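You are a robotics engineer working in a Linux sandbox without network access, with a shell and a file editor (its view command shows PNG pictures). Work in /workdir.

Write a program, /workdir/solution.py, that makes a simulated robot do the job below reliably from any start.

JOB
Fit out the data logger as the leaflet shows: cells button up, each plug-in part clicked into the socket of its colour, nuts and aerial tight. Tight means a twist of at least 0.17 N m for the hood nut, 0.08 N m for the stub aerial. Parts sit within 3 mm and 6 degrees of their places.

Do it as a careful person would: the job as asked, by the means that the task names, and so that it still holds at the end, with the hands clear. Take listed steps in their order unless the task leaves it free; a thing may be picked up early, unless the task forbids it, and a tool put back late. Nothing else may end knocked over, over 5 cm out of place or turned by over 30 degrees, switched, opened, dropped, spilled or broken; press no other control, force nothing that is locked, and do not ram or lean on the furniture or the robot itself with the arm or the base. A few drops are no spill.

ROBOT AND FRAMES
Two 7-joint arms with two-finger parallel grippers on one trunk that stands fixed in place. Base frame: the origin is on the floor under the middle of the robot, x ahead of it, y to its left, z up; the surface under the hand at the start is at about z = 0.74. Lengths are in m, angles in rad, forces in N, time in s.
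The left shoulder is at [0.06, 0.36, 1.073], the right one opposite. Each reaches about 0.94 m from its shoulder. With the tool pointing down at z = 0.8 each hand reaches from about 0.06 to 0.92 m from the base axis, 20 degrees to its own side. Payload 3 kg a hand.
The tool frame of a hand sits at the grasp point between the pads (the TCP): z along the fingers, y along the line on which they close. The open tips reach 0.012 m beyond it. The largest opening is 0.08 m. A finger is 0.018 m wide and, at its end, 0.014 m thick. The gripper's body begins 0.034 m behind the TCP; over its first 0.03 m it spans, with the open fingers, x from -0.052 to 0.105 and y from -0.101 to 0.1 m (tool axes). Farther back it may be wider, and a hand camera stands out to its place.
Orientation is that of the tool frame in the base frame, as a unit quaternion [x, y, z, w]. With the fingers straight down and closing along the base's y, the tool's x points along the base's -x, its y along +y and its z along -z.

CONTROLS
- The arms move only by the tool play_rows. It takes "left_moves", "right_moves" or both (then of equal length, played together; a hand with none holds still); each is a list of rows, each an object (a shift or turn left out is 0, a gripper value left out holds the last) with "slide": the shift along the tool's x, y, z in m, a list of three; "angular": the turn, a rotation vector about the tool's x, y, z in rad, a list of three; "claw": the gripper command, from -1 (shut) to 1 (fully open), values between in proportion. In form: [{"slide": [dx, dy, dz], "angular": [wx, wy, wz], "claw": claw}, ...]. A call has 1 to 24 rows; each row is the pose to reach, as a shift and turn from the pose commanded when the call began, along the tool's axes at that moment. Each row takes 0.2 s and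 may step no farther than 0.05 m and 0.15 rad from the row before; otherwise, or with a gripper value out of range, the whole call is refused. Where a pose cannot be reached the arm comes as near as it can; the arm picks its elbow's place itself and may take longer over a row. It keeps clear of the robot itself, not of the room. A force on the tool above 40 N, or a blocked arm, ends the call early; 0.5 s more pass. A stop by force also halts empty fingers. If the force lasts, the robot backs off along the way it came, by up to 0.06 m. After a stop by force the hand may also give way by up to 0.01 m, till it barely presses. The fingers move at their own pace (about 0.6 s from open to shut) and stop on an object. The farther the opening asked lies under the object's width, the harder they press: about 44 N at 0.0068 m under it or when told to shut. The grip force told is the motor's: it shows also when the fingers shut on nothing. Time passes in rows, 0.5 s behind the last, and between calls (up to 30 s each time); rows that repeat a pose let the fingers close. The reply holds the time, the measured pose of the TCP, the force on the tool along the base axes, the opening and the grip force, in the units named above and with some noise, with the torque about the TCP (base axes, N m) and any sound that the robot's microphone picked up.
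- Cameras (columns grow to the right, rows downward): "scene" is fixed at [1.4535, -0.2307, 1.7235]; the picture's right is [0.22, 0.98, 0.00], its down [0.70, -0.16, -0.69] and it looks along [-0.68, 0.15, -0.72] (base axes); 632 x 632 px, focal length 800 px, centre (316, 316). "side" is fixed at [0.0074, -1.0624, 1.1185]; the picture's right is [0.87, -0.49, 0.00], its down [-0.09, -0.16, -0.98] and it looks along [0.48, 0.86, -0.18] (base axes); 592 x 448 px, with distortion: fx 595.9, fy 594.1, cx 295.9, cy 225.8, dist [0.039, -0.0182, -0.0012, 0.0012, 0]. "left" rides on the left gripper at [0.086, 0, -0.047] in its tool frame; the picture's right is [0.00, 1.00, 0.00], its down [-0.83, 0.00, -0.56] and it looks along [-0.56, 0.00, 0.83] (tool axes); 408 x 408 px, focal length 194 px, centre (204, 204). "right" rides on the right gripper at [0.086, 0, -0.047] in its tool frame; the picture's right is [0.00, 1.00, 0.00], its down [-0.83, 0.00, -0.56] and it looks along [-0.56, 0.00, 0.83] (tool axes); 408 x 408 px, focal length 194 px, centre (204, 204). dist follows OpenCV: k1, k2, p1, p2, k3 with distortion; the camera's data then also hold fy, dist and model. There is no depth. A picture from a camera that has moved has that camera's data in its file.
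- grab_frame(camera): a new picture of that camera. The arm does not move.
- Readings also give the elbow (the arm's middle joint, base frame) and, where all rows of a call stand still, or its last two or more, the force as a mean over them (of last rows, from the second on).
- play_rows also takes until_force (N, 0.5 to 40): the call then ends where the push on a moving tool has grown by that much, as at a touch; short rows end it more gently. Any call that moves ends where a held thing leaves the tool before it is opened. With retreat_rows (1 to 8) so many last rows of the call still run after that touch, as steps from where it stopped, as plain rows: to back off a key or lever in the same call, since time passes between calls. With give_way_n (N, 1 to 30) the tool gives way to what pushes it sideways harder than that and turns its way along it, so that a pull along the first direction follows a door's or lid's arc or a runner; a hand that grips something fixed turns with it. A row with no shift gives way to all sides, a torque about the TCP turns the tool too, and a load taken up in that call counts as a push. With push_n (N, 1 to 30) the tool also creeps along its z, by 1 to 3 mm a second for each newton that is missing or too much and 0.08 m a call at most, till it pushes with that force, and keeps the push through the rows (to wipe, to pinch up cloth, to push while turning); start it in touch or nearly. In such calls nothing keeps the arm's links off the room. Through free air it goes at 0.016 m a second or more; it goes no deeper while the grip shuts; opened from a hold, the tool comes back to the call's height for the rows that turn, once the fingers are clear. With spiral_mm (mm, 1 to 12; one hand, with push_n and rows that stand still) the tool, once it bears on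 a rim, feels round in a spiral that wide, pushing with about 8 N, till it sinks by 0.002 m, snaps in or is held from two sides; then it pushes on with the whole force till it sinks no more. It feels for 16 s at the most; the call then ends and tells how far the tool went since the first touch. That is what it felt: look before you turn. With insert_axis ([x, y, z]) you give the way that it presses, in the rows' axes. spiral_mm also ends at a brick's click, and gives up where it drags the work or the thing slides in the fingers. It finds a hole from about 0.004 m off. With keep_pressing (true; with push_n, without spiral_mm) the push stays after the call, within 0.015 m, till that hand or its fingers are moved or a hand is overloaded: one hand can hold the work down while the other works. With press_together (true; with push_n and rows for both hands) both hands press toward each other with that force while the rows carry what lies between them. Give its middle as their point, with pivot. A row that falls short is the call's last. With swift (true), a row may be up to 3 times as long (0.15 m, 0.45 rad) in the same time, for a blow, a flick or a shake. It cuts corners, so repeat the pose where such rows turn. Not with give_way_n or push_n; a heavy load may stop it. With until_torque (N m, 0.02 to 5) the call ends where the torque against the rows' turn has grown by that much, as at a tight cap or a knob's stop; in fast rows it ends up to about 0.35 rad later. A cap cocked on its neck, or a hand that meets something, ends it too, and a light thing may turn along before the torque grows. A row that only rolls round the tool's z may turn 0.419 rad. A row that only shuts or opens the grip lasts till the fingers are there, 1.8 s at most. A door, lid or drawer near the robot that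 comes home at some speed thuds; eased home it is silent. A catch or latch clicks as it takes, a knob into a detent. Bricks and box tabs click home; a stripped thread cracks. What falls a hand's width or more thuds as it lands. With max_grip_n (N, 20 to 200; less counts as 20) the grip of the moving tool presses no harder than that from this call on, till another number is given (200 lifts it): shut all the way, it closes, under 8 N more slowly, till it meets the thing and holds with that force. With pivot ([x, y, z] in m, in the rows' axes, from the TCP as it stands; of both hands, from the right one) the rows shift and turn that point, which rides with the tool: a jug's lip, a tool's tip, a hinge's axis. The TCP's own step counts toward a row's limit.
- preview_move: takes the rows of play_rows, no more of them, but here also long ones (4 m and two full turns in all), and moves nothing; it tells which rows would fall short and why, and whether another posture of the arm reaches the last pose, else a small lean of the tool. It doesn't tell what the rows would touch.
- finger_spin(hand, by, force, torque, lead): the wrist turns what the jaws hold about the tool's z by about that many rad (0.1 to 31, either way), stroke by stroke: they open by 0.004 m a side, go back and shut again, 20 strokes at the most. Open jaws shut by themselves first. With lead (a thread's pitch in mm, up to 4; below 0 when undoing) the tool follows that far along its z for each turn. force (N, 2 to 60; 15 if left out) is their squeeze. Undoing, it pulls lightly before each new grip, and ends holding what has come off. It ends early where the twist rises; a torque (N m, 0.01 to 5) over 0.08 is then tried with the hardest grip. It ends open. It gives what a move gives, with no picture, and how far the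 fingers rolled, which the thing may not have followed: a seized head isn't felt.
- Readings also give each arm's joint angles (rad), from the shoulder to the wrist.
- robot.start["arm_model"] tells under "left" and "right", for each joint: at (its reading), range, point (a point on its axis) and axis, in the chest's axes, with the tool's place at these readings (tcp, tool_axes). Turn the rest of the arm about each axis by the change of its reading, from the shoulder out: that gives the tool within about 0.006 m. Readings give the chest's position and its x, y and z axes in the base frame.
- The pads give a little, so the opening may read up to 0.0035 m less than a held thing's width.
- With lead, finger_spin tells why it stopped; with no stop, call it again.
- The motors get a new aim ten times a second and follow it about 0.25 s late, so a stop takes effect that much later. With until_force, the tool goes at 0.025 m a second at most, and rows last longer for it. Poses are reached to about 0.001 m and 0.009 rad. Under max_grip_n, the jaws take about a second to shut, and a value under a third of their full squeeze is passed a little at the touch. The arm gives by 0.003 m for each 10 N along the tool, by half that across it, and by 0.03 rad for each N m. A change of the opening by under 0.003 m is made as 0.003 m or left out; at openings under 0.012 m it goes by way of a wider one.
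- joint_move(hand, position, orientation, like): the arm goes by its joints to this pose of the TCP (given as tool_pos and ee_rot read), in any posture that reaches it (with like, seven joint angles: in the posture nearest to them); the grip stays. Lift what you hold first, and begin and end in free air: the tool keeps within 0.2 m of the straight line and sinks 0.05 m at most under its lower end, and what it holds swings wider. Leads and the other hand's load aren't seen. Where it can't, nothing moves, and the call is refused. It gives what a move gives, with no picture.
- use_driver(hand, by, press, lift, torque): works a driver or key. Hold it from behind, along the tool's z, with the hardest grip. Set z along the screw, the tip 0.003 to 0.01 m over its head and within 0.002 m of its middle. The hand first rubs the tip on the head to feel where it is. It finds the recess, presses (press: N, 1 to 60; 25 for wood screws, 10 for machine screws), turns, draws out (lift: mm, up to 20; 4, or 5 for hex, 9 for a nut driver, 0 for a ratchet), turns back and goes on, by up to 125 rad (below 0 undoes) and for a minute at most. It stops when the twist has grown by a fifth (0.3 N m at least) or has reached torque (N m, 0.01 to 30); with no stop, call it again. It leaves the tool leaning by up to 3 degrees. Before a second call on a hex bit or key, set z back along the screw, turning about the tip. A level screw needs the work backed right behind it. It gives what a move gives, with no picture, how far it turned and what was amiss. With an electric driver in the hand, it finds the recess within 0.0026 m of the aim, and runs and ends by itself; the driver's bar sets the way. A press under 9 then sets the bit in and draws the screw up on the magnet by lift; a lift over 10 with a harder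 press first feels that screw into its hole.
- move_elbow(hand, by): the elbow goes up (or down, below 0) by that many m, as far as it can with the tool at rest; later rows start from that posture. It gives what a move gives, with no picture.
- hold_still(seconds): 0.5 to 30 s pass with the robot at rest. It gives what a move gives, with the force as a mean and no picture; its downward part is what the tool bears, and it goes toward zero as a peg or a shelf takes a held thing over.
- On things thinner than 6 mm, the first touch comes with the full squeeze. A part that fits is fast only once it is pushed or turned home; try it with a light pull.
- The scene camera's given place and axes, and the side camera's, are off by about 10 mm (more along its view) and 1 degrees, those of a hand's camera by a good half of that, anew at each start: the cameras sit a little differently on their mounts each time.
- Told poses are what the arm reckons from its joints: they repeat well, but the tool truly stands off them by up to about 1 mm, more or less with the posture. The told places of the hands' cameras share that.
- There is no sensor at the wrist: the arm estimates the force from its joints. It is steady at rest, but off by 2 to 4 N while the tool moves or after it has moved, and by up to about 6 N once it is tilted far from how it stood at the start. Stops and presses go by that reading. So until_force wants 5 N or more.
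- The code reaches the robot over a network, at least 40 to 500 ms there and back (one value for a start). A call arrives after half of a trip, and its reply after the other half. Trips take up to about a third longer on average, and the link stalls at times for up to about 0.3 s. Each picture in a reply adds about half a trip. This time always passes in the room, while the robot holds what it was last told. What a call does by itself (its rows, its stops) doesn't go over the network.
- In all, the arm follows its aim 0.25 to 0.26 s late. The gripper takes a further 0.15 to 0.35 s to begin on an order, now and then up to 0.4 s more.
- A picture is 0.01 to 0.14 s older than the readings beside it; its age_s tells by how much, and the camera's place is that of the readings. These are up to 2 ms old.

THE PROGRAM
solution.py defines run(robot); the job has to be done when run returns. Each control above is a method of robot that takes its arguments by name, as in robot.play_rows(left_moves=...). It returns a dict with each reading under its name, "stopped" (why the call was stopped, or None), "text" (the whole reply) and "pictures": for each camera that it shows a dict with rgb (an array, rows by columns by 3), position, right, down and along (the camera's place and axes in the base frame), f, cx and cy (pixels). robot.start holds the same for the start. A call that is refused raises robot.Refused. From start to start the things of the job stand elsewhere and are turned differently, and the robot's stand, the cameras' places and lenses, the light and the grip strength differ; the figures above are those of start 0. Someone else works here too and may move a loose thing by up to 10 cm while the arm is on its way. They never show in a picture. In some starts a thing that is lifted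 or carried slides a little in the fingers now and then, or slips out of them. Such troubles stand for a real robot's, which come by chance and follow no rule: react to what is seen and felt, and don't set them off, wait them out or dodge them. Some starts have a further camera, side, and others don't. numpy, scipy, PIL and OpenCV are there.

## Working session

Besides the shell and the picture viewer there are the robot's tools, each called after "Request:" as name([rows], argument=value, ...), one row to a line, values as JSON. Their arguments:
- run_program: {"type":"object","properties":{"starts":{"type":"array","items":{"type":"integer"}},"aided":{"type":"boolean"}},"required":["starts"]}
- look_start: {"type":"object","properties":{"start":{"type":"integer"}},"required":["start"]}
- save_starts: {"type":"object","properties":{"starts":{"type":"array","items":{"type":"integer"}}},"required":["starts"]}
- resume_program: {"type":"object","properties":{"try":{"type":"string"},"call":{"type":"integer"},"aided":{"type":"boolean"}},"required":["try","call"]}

Start 0 reads:
time_s: 0.0
left_tool_pos: [0.5073, 0.1313, 1.0692]
left_ee_rot: [-0.002, 1.0, -0.001, 0.0]
left_contact_force: [0.0, 0.0, 0.0]
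left_wrist_torque: [0.0, 0.0, 0.0]
left_width: 0.08
left_gripper_force: 0.1
left_joint angles: [0.382, -0.131, 0.087, 2.225, 0.014, 1.047, 0.466]
left_elbow: [0.0941, 0.3382, 1.3971]
right_tool_pos: [0.5816, -0.3752, 1.0762]
right_ee_rot: [-0.001, 1.0, -0.001, 0.0]
right_contact_force: [0.0, 0.0, 0.0]
right_wrist_torque: [0.0, 0.0, 0.0]
right_width: 0.08
right_gripper_force: 0.1
right_joint angles: [-0.035, -0.08, 0.007, 2.15, -0.002, 1.072, -0.03]
right_elbow: [0.117, -0.3612, 1.395]
chest position: [-0.0, 0.0, 1.073]
chest axes: [[1.0, 0.0004, 0.0], [-0.0004, 1.0, 0.0], [0.0, 0.0, 1.0]]
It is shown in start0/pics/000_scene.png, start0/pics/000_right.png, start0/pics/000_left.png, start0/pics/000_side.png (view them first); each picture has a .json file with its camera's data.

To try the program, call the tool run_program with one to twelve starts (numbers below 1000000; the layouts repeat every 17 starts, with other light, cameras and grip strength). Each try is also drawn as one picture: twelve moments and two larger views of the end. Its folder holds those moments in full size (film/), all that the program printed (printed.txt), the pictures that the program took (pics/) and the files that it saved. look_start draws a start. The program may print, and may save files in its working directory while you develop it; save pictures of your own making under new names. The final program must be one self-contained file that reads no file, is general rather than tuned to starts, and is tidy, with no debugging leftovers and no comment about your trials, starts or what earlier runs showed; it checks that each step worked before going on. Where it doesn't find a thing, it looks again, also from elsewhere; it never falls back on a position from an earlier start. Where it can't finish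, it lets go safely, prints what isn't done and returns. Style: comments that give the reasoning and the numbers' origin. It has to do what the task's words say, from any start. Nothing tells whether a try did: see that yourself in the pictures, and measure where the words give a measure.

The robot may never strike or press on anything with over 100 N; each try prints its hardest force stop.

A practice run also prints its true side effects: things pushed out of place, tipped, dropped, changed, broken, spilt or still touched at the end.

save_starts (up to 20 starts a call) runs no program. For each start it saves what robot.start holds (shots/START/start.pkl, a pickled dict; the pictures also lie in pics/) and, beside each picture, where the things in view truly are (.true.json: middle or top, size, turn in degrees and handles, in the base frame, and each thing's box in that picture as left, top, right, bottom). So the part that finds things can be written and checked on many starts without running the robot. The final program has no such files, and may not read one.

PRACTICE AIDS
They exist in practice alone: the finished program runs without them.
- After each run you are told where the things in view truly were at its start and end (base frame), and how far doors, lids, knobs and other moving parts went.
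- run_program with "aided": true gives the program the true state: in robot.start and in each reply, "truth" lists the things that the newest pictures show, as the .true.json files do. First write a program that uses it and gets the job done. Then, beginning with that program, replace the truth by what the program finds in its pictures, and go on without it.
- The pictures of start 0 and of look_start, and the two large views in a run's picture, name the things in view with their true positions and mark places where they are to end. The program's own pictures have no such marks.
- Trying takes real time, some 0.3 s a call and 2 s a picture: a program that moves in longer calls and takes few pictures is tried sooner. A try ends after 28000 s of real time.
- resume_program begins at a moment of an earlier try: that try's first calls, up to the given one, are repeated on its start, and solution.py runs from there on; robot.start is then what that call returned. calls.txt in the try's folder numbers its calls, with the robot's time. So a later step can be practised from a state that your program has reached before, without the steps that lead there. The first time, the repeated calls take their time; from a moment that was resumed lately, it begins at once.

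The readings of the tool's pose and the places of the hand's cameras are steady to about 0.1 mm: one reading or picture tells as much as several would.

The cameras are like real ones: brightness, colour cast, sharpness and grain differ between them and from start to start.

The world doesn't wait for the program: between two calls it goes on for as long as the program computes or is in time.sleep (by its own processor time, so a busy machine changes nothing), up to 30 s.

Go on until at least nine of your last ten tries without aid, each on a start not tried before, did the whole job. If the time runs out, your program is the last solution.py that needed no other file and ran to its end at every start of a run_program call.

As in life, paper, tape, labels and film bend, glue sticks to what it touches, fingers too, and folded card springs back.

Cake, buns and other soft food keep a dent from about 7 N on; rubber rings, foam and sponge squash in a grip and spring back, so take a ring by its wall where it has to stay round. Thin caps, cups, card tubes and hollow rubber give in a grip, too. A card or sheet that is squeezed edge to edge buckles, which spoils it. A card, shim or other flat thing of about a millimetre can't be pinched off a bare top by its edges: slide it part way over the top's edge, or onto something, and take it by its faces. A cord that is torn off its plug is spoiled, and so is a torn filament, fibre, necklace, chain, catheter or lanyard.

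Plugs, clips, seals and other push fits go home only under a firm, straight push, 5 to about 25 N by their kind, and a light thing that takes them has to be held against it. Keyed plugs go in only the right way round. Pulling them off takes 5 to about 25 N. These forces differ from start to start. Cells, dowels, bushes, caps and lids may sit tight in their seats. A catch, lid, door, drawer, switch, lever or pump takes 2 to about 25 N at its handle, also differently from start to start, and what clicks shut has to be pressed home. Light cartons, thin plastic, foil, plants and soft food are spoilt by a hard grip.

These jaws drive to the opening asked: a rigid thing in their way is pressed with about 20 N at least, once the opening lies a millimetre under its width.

```bash
cd /workdir; ls -laR . | head -50; cat start0/pics/*.json; nproc; free -g; python3 -c "import numpy, scipy, cv2, PIL; print(numpy.__version__, scipy.__version__, cv2.__version__, PIL.__version__)"; pip list 2>/dev/null
```

```text
.:
total 16
drwxr-xr-x  4 agent agent 4096 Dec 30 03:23 .
drwxr-xr-x 22 root  root  4096 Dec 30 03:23 ..
drwxr-xr-x  2 agent agent 4096 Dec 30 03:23 pics
drwxr-xr-x  3 agent agent 4096 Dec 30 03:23 start0

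./pics:
total 8
drwxr-xr-x 2 agent agent 4096 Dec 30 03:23 .
drwxr-xr-x 4 agent agent 4096 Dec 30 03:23 ..

./start0:
total 12
drwxr-xr-x 3 agent agent 4096 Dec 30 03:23 .
drwxr-xr-x 4 agent agent 4096 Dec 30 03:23 ..
drwxr-xr-x 2 agent agent 4096 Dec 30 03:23 pics

./start0/pics:
total 1376
drwxr-xr-x 2 agent agent   4096 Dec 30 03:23 .
drwxr-xr-x 3 agent agent   4096 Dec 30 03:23 ..
-rw-r--r-- 1 agent agent    196 Jan  1  1970 000_left.json
-rw-r--r-- 1 agent agent 266202 Jan  1  1970 000_left.png
-rw-r--r-- 1 agent agent    198 Jan  1  1970 000_right.json
-rw-r--r-- 1 agent agent 275187 Jan  1  1970 000_right.png
-rw-r--r-- 1 agent agent    196 Jan  1  1970 000_scene.json
-rw-r--r-- 1 agent agent 465794 Jan  1  1970 000_scene.png
-rw-r--r-- 1 agent agent    276 Jan  1  1970 000_side.json
-rw-r--r-- 1 agent agent 370701 Jan  1  1970 000_side.png
{"position": [0.4199, 0.1312, 1.1167], "right": [-0.0039, 1.0, -0.0018], "down": [0.8267, 0.0042, 0.5627], "along": [0.5627, 0.0007, -0.8267], "f": 194.5, "cx": 204.0, "cy": 204.0, "age_s": 0.041}{"position": [0.4952, -0.3754, 1.1234], "right": [-0.0019, 1.0, -0.0027], "down": [0.8267, 0.0031, 0.5627], "along": [0.5627, -0.0011, -0.8267], "f": 194.5, "cx": 204.0, "cy": 204.0, "age_s": 0.021}{"position": [1.4535, -0.2307, 1.7235], "right": [0.2181, 0.9759, 0.0], "down": [0.7046, -0.1574, -0.6919], "along": [-0.6753, 0.1509, -0.722], "f": 799.6, "cx": 316.0, "cy": 316.0, "age_s": 0.02}{"position": [0.0074, -1.0624, 1.1185], "right": [0.8702, -0.4927, 0.0], "down": [-0.0905, -0.1599, -0.983], "along": [0.4843, 0.8554, -0.1838], "f": 595.9, "cx": 295.9, "cy": 225.8, "fy": 594.1, "dist": [0.039, -0.0182, -0.0012, 0.0012, 0], "model": "radial", "age_s": 0.015}2
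               total        used        free      shared  buff/cache   available
Mem:               3           0           3           0           0           3
Swap:              0           0           0
2.3.5 1.16.1 4.12.0 12.3.0
```

View /workdir/start0/pics/000_scene.png

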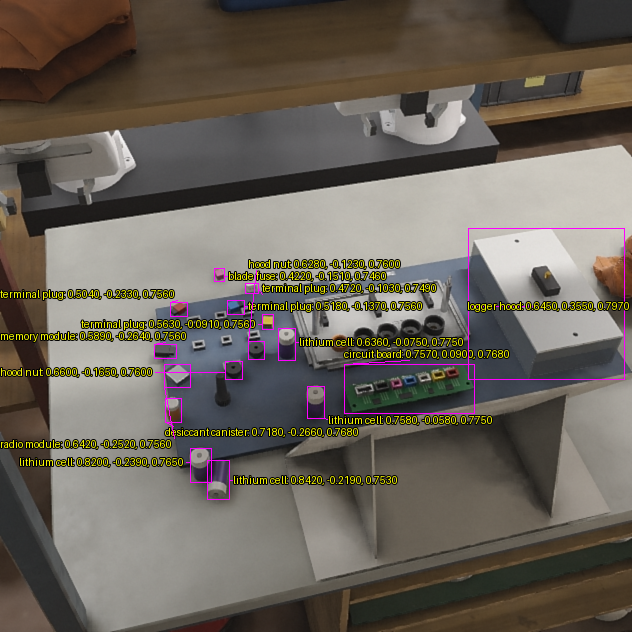

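View /workdir/start0/pics/000_right.png

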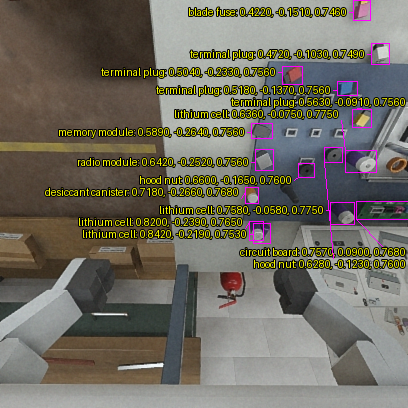

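View /workdir/start0/pics/000_left.png

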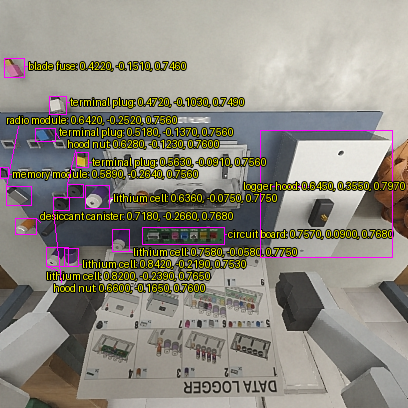

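View /workdir/start0/pics/000_side.png

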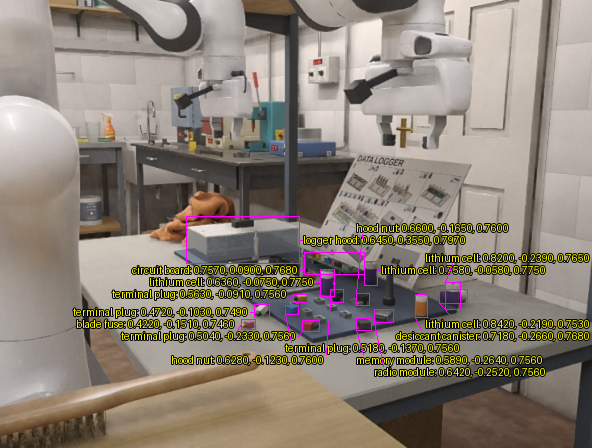

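Request:
save_starts(starts=[0,1,2,3,4,5,6,7,8,9,10,11,12,13,14,15,16])

```text
shots/0: start.pkl, pics/000_scene.true.json, pics/000_right.true.json, pics/000_left.true.json, pics/000_side.true.json
shots/1: start.pkl, pics/000_scene.true.json, pics/000_right.true.json, pics/000_left.true.json, pics/000_side.true.json
shots/2: start.pkl, pics/000_scene.true.json, pics/000_right.true.json, pics/000_left.true.json, pics/000_side.true.json
shots/3: start.pkl, pics/000_scene.true.json, pics/000_right.true.json, pics/000_left.true.json, pics/000_side.true.json
shots/4: start.pkl, pics/000_scene.true.json, pics/000_right.true.json, pics/000_left.true.json, pics/000_side.true.json
shots/5: start.pkl, pics/000_scene.true.json, pics/000_right.true.json, pics/000_left.true.json, pics/000_side.true.json
shots/6: start.pkl, pics/000_scene.true.json, pics/000_right.true.json, pics/000_left.true.json, pics/000_side.true.json
shots/7: start.pkl, pics/000_scene.true.json, pics/000_right.true.json, pics/000_left.true.json, pics/000_side.true.json
shots/8: start.pkl, pics/000_scene.true.json, pics/000_right.true.json, pics/000_left.true.json, pics/000_side.true.json
shots/9: start.pkl, pics/000_scene.true.json, pics/000_right.true.json, pics/000_left.true.json, pics/000_side.true.json
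shots/10: start.pkl, pics/000_scene.true.json, pics/000_right.true.json, pics/000_left.true.json, pics/000_side.true.json
shots/11: start.pkl, pics/000_scene.true.json, pics/000_right.true.json, pics/000_left.true.json, pics/000_side.true.json
shots/12: start.pkl, pics/000_scene.true.json, pics/000_right.true.json, pics/000_left.true.json, pics/000_side.true.json
shots/13: start.pkl, pics/000_scene.true.json, pics/000_right.true.json, pics/000_left.true.json, pics/000_side.true.json
shots/14: start.pkl, pics/000_scene.true.json, pics/000_right.true.json, pics/000_left.true.json, pics/000_side.true.json
shots/15: start.pkl, pics/000_scene.true.json, pics/000_right.true.json, pics/000_left.true.json, pics/000_side.true.json
shots/16: start.pkl, pics/000_scene.true.json, pics/000_right.true.json, pics/000_left.true.json, pics/000_side.true.json
```

```bash
cd /workdir; ls shots/0 shots/0/pics; cat shots/0/pics/000_scene.true.json; echo; python3 -c "
import pickle
s=pickle.load(open('shots/0/start.pkl','rb'))
for k,v in s.items():
    if k=='pictures':
        for c,p in v.items(): print(c,{a:(b if a!='rgb' else b.shape) for a,b in p.items()})
    else: print(k,v)
"
```

```text
shots/0:
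pics
start.pkl

shots/0/pics:
000_left.json
000_left.png
000_left.true.json
000_right.json
000_right.png
000_right.true.json
000_scene.json
000_scene.png
000_scene.true.json
000_side.json
000_side.png
000_side.true.json
{"time_s": 0.0, "things": [{"name": "lithium cell", "centre": [0.758, -0.058, 0.775], "size": [0.026, 0.026, 0.05], "yaw": -147.0, "tilt": 0, "foot_top_z": [0.75, 0.8], "box": [307, 386, 324, 418]}, {"name": "lithium cell", "centre": [0.636, -0.075, 0.775], "size": [0.026, 0.026, 0.05], "yaw": 53.0, "tilt": 0, "foot_top_z": [0.75, 0.8], "box": [278, 328, 295, 360]}, {"name": "lithium cell", "centre": [0.842, -0.219, 0.753], "size": [0.026, 0.026, 0.05], "yaw": -106.0, "tilt": 90, "foot_top_z": [0.737, 0.768], "box": [207, 460, 229, 499]}, {"name": "lithium cell", "centre": [0.82, -0.239, 0.765], "size": [0.026, 0.026, 0.05], "yaw": 60.0, "tilt": 0, "foot_top_z": [0.74, 0.79], "box": [190, 448, 211, 482]}, {"name": "desiccant canister", "centre": [0.718, -0.266, 0.768], "size": [0.02, 0.02, 0.036], "yaw": 144.0, "tilt": 0, "foot_top_z": [0.75, 0.786], "box": [165, 398, 181, 422]}, {"name": "circuit board", "centre": [0.757, 0.09, 0.768], "size": [0.194, 0.05, 0.011], "yaw": -90.0, "tilt": 0, "foot_top_z": [0.762, 0.773], "box": [344, 364, 474, 413]}, {"name": "logger hood", "centre": [0.645, 0.355, 0.797], "size": [0.26, 0.144, 0.094], "yaw": 0.0, "tilt": 0, "foot_top_z": [0.75, 0.844], "box": [468, 228, 624, 379]}, {"name": "terminal plug", "centre": [0.504, -0.233, 0.756], "size": [0.016, 0.012, 0.025], "yaw": -149.0, "tilt": 90, "foot_top_z": [0.75, 0.762], "box": [170, 302, 187, 316]}, {"name": "terminal plug", "centre": [0.563, -0.091, 0.756], "size": [0.016, 0.012, 0.025], "yaw": 73.0, "tilt": 90, "foot_top_z": [0.75, 0.762], "box": [262, 314, 273, 329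]}, {"name": "terminal plug", "centre": [0.472, -0.103, 0.749], "size": [0.016, 0.012, 0.025], "yaw": 100.0, "tilt": 59, "foot_top_z": [0.736, 0.761], "box": [245, 283, 258, 293]}, {"name": "terminal plug", "centre": [0.518, -0.137, 0.756], "size": [0.016, 0.012, 0.025], "yaw": 14.0, "tilt": 90, "foot_top_z": [0.75, 0.762], "box": [227, 300, 244, 314]}, {"name": "blade fuse", "centre": [0.422, -0.151, 0.746], "size": [0.013, 0.012, 0.022], "yaw": 101.0, "tilt": 90, "foot_top_z": [0.74, 0.752], "box": [214, 268, 224, 281]}, {"name": "memory module", "centre": [0.589, -0.264, 0.756], "size": [0.019, 0.012, 0.032], "yaw": -16.0, "tilt": 90, "foot_top_z": [0.75, 0.762], "box": [154, 344, 176, 358]}, {"name": "radio module", "centre": [0.642, -0.252, 0.756], "size": [0.025, 0.012, 0.036], "yaw": 122.0, "tilt": 90, "foot_top_z": [0.75, 0.762], "box": [164, 364, 190, 387]}, {"name": "hood nut", "centre": [0.628, -0.123, 0.76], "size": [0.023, 0.023, 0.02], "yaw": -1.0, "tilt": 0, "foot_top_z": [0.75, 0.77], "box": [248, 341, 264, 359]}, {"name": "hood nut", "centre": [0.66, -0.165, 0.76], "size": [0.023, 0.023, 0.02], "yaw": 41.0, "tilt": 0, "foot_top_z": [0.75, 0.77], "box": [225, 361, 242, 379]}]}
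stopped None
text time_s: 0.0
left_tool_pos: [0.5073, 0.1313, 1.0692]
left_ee_rot: [-0.002, 1.0, -0.001, 0.0]
left_contact_force: [0.0, 0.0, 0.0]
left_wrist_torque: [0.0, 0.0, 0.0]
left_width: 0.08
left_gripper_force: 0.1
left_joint angles: [0.382, -0.131, 0.087, 2.225, 0.014, 1.047, 0.466]
left_elbow: [0.0941, 0.3382, 1.3971]
right_tool_pos: [0.5816, -0.3752, 1.0762]
right_ee_rot: [-0.001, 1.0, -0.001, 0.0]
right_contact_force: [0.0, 0.0, 0.0]
right_wrist_torque: [0.0, 0.0, 0.0]
right_width: 0.08
right_gripper_force: 0.1
right_joint angles: [-0.035, -0.08, 0.007, 2.15, -0.002, 1.072, -0.03]
right_elbow: [0.117, -0.3612, 1.395]
chest position: [-0.0, 0.0, 1.073]
chest axes: [[1.0, 0.0004, 0.0], [-0.0004, 1.0, 0.0], [0.0, 0.0, 1.0]]
time_s 0.0
left_tool_pos [0.5073, 0.1313, 1.0692]
left_ee_rot [-0.002, 1.0, -0.001, 0.0]
left_contact_force [0.0, 0.0, 0.0]
left_wrist_torque [0.0, 0.0, 0.0]
left_width 0.08
left_gripper_force 0.1
left_joint angles [0.382, -0.131, 0.087, 2.225, 0.014, 1.047, 0.466]
left_elbow [0.0941, 0.3382, 1.3971]
right_tool_pos [0.5816, -0.3752, 1.0762]
right_ee_rot [-0.001, 1.0, -0.001, 0.0]
right_contact_force [0.0, 0.0, 0.0]
right_wrist_torque [0.0, 0.0, 0.0]
right_width 0.08
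right_gripper_force 0.1
right_joint angles [-0.035, -0.08, 0.007, 2.15, -0.002, 1.072, -0.03]
right_elbow [0.117, -0.3612, 1.395]
chest position [-0.0, 0.0, 1.073]
chest axes [[1.0, 0.0004, 0.0], [-0.0004, 1.0, 0.0], [0.0, 0.0, 1.0]]
scene {'position': array([ 1.4535, -0.2307,  1.7235]), 'right': array([0.2181, 0.9759, 0.    ]), 'down': array([ 0.7046, -0.1574, -0.6919]), 'along': array([-0.6753,  0.1509, -0.722 ]), 'f': 799.6, 'cx': 316.0, 'cy': 316.0, 'age_s': 0.02, 'rgb': (632, 632, 3)}
right {'position': array([ 0.4952, -0.3754,  1.1234]), 'right': array([-0.0019,  1.    , -0.0027]), 'down': array([0.8267, 0.0031, 0.5627]), 'along': array([ 0.5627, -0.0011, -0.8267]), 'f': 194.5, 'cx': 204.0, 'cy': 204.0, 'age_s': 0.021, 'rgb': (408, 408, 3)}
left {'position': array([0.4199, 0.1312, 1.1167]), 'right': array([-0.0039,  1.    , -0.0018]), 'down': array([0.8267, 0.0042, 0.5627]), 'along': array([ 5.627e-01,  7.000e-04, -8.267e-01]), 'f': 194.5, 'cx': 204.0, 'cy': 204.0, 'age_s': 0.041, 'rgb': (408, 408, 3)}
side {'position': array([ 0.0074, -1.0624,  1.1185]), 'right': array([ 0.8702, -0.4927,  0.    ]), 'down': array([-0.0905, -0.1599, -0.983 ]), 'along': array([ 0.4843,  0.8554, -0.1838]), 'f': 595.9, 'cx': 295.9, 'cy': 225.8, 'fy': 594.1, 'dist': array([ 0.039 , -0.0182, -0.0012,  0.0012,  0.    ]), 'model': 'radial', 'age_s': 0.015, 'rgb': (448, 592, 3)}
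arm_model {'left': {'at': [0.38258, -0.13125, 0.08744, 2.22547, 0.01449, 1.04632, 0.4653], 'range': [[-2.86234, 2.86234], [-1.72788, 1.72788], [-2.86234, 2.86234], [0.10472, 3.03687], [-2.86234, 2.86234], [-0.57596, 3.12414], [-3.64774, 2.07694]], 'point': [[0.06, 0.36, 0.0], [0.06, 0.36, 0.0], [0.0217, 0.3754, 0.3133], [0.0946, 0.3383, 0.324], [0.4285, 0.1705, 0.2033], [0.4285, 0.1705, 0.2033], [0.5073, 0.1311, 0.0963]], 'axis': [[0.0, 0.0, -1.0], [0.3734, 0.9277, 0.0], [0.1213, -0.0488, -0.9914], [0.4523, 0.8918, 0.0114], [-0.7748, 0.3865, 0.5004], [0.4459, 0.8951, -0.0011], [0.0001, 0.0011, 1.0]], 'slides': [False, False, False, False, False, False, False], 'tcp': [0.5073, 0.131, -0.0037], 'tool_axes': [[-1.0, -0.0032, 0.0001], [-0.0032, 1.0, -0.0011], [-0.0001, -0.0011, -1.0]]}, 'right': {'at': [-0.0356, -0.07994, 0.00663, 2.14955, -0.0014, 1.07198, -0.03019], 'range': [[-2.86234, 2.86234], [-1.72788, 1.72788], [-2.86234, 2.86234], [0.10472, 3.03687], [-2.86234, 2.86234], [-0.57596, 3.12414], [-3.64774, 2.07694]], 'point': [[0.06, -0.36, 0.0], [0.06, -0.36, 0.0], [0.0348, -0.3591, 0.315], [0.117, -0.3615, 0.3216], [0.4935, -0.3725, 0.2103], [0.4935, -0.3725, 0.2103], [0.5815, -0.3752, 0.1033]], 'axis': [[0.0, 0.0, 1.0], [0.0357, 0.9994, 0.0], [-0.0797, 0.0028, 0.9968], [0.0291, 0.9996, -0.0005], [0.8778, -0.0258, -0.4784], [0.0284, 0.9996, -0.0018], [-0.0001, -0.0018, -1.0]], 'slides': [False, False, False, False, False, False, False], 'tcp': [0.5815, -0.3754, 0.0033], 'tool_axes': [[-1.0, -0.0017, 0.0001], [-0.0017, 1.0, -0.0018], [-0.0001, -0.0018, -1.0]]}}
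```

```bash
cd /workdir; mkdir -p v; python3 -c "
import pickle,cv2,numpy as np
for grp in range(3):
  ims=[]
  for i in range(grp*6,min(17,grp*6+6)):
    s=pickle.load(open(f'shots/{i}/start.pkl','rb'))
    im=s['scene']['rgb'] if 'scene' in s else None
    im=cv2.resize(im,(632,632))[:,:,::-1].copy()
    cv2.putText(im,str(i),(10,30),0,1,(0,255,255),2)
    ims.append(im)
    print(i,[ (k,s[k]['rgb'].shape,s[k]['f']) for k in ('scene','side','left','right') if k in s], s['left_tool_pos'], s['right_tool_pos'], s['chest position'])
  while len(ims)<6: ims.append(ims[0]*0)
  cv2.imwrite(f'v/scenes{grp}.png',np.vstack([np.hstack(ims[:3]),np.hstack(ims[3:])]))
s=pickle.load(open(f'shots/0/start.pkl','rb'))
cv2.imwrite('v/a.png',cv2.resize(s['left']['rgb'][:,:,::-1],None,fx=3.5,fy=3.5,interpolation=cv2.INTER_CUBIC)[::-1,::-1])
cv2.imwrite('v/b.png',cv2.resize(s['scene']['rgb'][200:540,130:632,::-1],None,fx=3.5,fy=3.5,interpolation=cv2.INTER_CUBIC))
"
```

```text
Traceback (most recent call last):
  File "<string>", line 8, in <module>
    im=cv2.resize(im,(632,632))[:,:,::-1].copy()
       ~~~~~~~~~~^^^^^^^^^^^^^^
cv2.error: OpenCV(4.12.0) /io/opencv/modules/imgproc/src/resize.cpp:4208: error: (-215:Assertion failed) !ssize.empty() in function 'resize'
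```

View /workdir/v/a.png

```text
The path /workdir/v/a.png does not exist. Please provide a valid path.
```

View /workdir/v/b.png

```text
The path /workdir/v/b.png does not exist. Please provide a valid path.
```

View /workdir/v/scenes0.png

```text
The path /workdir/v/scenes0.png does not exist. Please provide a valid path.
```

```bash
cd /workdir; python3 -c "
import pickle
s=pickle.load(open('shots/0/start.pkl','rb'))
print(type(s), list(s.keys()))
"; mkdir -p v; python3 -c "
import pickle,cv2,numpy as np
for grp in range(3):
  ims=[]
  for i in range(grp*6,min(17,grp*6+6)):
    s=pickle.load(open(f'shots/{i}/start.pkl','rb'))
    p=s['pictures']
    im=p['scene']['rgb']
    im=cv2.resize(im,(632,632))[:,:,::-1].copy()
    cv2.putText(im,str(i),(10,30),0,1,(0,255,255),2)
    ims.append(im)
    print(i,[ (k,p[k]['rgb'].shape[:2],p[k]['f'], 'dist' in p[k]) for k in ('scene','side','left','right') if k in p], s['left_tool_pos'], s['right_tool_pos'], s['chest position'], p['scene']['position'])
  while len(ims)<6: ims.append(ims[0]*0)
  cv2.imwrite(f'v/scenes{grp}.png',np.vstack([np.hstack(ims[:3]),np.hstack(ims[3:])]))
s=pickle.load(open(f'shots/0/start.pkl','rb'))['pictures']
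cv2.imwrite('v/a.png',cv2.resize(s['left']['rgb'][:,:,::-1],None,fx=3.5,fy=3.5,interpolation=cv2.INTER_CUBIC)[::-1,::-1])
cv2.imwrite('v/b.png',cv2.resize(s['scene']['rgb'][200:540,130:632,::-1],None,fx=3.5,fy=3.5,interpolation=cv2.INTER_CUBIC))
"
```

```text
<class 'dict'> ['stopped', 'text', 'time_s', 'left_tool_pos', 'left_ee_rot', 'left_contact_force', 'left_wrist_torque', 'left_width', 'left_gripper_force', 'left_joint angles', 'left_elbow', 'right_tool_pos', 'right_ee_rot', 'right_contact_force', 'right_wrist_torque', 'right_width', 'right_gripper_force', 'right_joint angles', 'right_elbow', 'chest position', 'chest axes', 'pictures', 'arm_model']
0 [('scene', (632, 632), 799.6, False), ('side', (448, 592), 595.9, True), ('left', (408, 408), 194.5, False), ('right', (408, 408), 194.5, False)] [0.5073, 0.1313, 1.0692] [0.5816, -0.3752, 1.0762] [-0.0, 0.0, 1.073] [ 1.4535 -0.2307  1.7235]
1 [('scene', (632, 632), 633.9, False), ('side', (448, 592), 595.9, True), ('left', (408, 408), 194.5, False), ('right', (408, 408), 194.5, False)] [0.5789, 0.1793, 0.9917] [0.5685, -0.2426, 1.0823] [-0.0, -0.0, 1.0729] [ 1.2624 -0.0733  1.4668]
2 [('scene', (632, 632), 857.2, False), ('side', (448, 592), 591.9, True), ('left', (408, 408), 194.5, False), ('right', (408, 408), 194.5, False)] [0.6051, 0.2338, 1.0285] [0.4888, -0.2748, 0.9977] [0.0, -0.0001, 1.073] [ 0.2735 -0.9838  1.6014]
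3 [('scene', (632, 632), 572.4, False), ('side', (448, 592), 542.9, True), ('left', (408, 408), 194.5, False), ('right', (408, 408), 194.5, False)] [0.5052, 0.0936, 1.0557] [0.5244, -0.4428, 0.9958] [-0.0001, 0.0, 1.0731] [ 1.0948 -0.4645  1.4665]
4 [('scene', (632, 632), 755.5, False), ('side', (448, 592), 595.9, True), ('left', (408, 408), 194.5, False), ('right', (408, 408), 194.5, False)] [0.5795, 0.2114, 1.0656] [0.5541, -0.346, 1.0639] [0.0, 0.0001, 1.073] [1.5023 0.0751 1.7293]
5 [('scene', (632, 632), 791.0, False), ('side', (448, 592), 445.3, True), ('left', (408, 408), 194.5, False), ('right', (408, 408), 194.5, False)] [0.5203, 0.1189, 1.0368] [0.4761, -0.2246, 1.0896] [0.0001, 0.0, 1.0729] [0.0768 0.8708 1.1308]
6 [('scene', (632, 632), 868.2, False), ('side', (448, 592), 595.9, True), ('left', (408, 408), 194.5, False), ('right', (408, 408), 194.5, False)] [0.5546, 0.096, 1.0008] [0.5253, -0.4021, 1.0865] [-0.0003, -0.0001, 1.073] [ 0.4184 -0.8117  1.9564]
7 [('scene', (632, 632), 842.3, False), ('side', (448, 592), 595.9, True), ('left', (408, 408), 194.5, False), ('right', (408, 408), 194.5, False)] [0.663, 0.0156, 1.0001] [0.3763, -0.3676, 1.0107] [0.0, 0.0001, 1.0731] [0.2684 0.6291 1.3784]
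8 [('scene', (632, 632), 729.9, False), ('side', (448, 592), 576.9, True), ('left', (408, 408), 194.5, False), ('right', (408, 408), 194.5, False)] [0.5959, 0.0415, 1.0885] [0.4202, -0.3528, 1.074] [-0.0001, 0.0, 1.0728] [0.287  0.6116 1.4644]
9 [('scene', (632, 632), 761.5, False), ('side', (448, 592), 595.9, True), ('left', (408, 408), 194.5, False), ('right', (408, 408), 194.5, False)] [0.541, 0.1757, 1.0127] [0.6032, -0.3514, 1.0196] [0.0, -0.0002, 1.0732] [1.4044 0.0929 1.8263]
10 [('scene', (632, 632), 600.8, False), ('side', (448, 592), 595.9, True), ('left', (408, 408), 194.5, False), ('right', (408, 408), 194.5, False)] [0.6296, 0.1484, 0.9882] [0.5231, -0.3377, 1.0201] [0.0001, 0.0, 1.0729] [ 1.2218 -0.3156  1.5099]
11 [('scene', (632, 632), 641.2, False), ('side', (448, 592), 595.9, True), ('left', (408, 408), 194.5, False), ('right', (408, 408), 194.5, False)] [0.4858, 0.2237, 1.0672] [0.4495, -0.258, 1.0073] [-0.0001, 0.0001, 1.0729] [ 1.2647 -0.1737  1.4636]
12 [('scene', (632, 632), 704.1, False), ('side', (448, 592), 595.9, True), ('left', (408, 408), 194.5, False), ('right', (408, 408), 194.5, False)] [0.6052, 0.1321, 1.0239] [0.4571, -0.2451, 1.0752] [-0.0002, -0.0, 1.0731] [ 0.476  -0.62    1.5539]
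13 [('scene', (632, 632), 799.9, False), ('side', (448, 592), 511.9, True), ('left', (408, 408), 194.5, False), ('right', (408, 408), 194.5, False)] [0.6386, 0.1465, 1.0825] [0.4185, -0.357, 1.0744] [-0.0001, -0.0, 1.0731] [ 0.233  -1.1108  1.5425]
14 [('scene', (632, 632), 868.2, False), ('side', (448, 592), 595.9, True), ('left', (408, 408), 194.5, False), ('right', (408, 408), 194.5, False)] [0.6532, 0.1672, 1.0353] [0.5301, -0.286, 1.0844] [-0.0001, 0.0, 1.0729] [ 0.3439 -0.9917  1.6253]
15 [('scene', (632, 632), 671.1, False), ('side', (448, 592), 567.2, True), ('left', (408, 408), 194.5, False), ('right', (408, 408), 194.5, False)] [0.625, 0.2597, 1.087] [0.4968, -0.2413, 1.0614] [0.0001, -0.0001, 1.073] [ 0.421  -0.5508  1.5394]
16 [('scene', (632, 632), 640.4, False), ('side', (448, 592), 595.9, True), ('left', (408, 408), 194.5, False), ('right', (408, 408), 194.5, False)] [0.4059, 0.062, 1.0521] [0.4295, -0.3335, 1.0644] [0.0002, 0.0, 1.0729] [0.4111 0.5651 1.5668]
```

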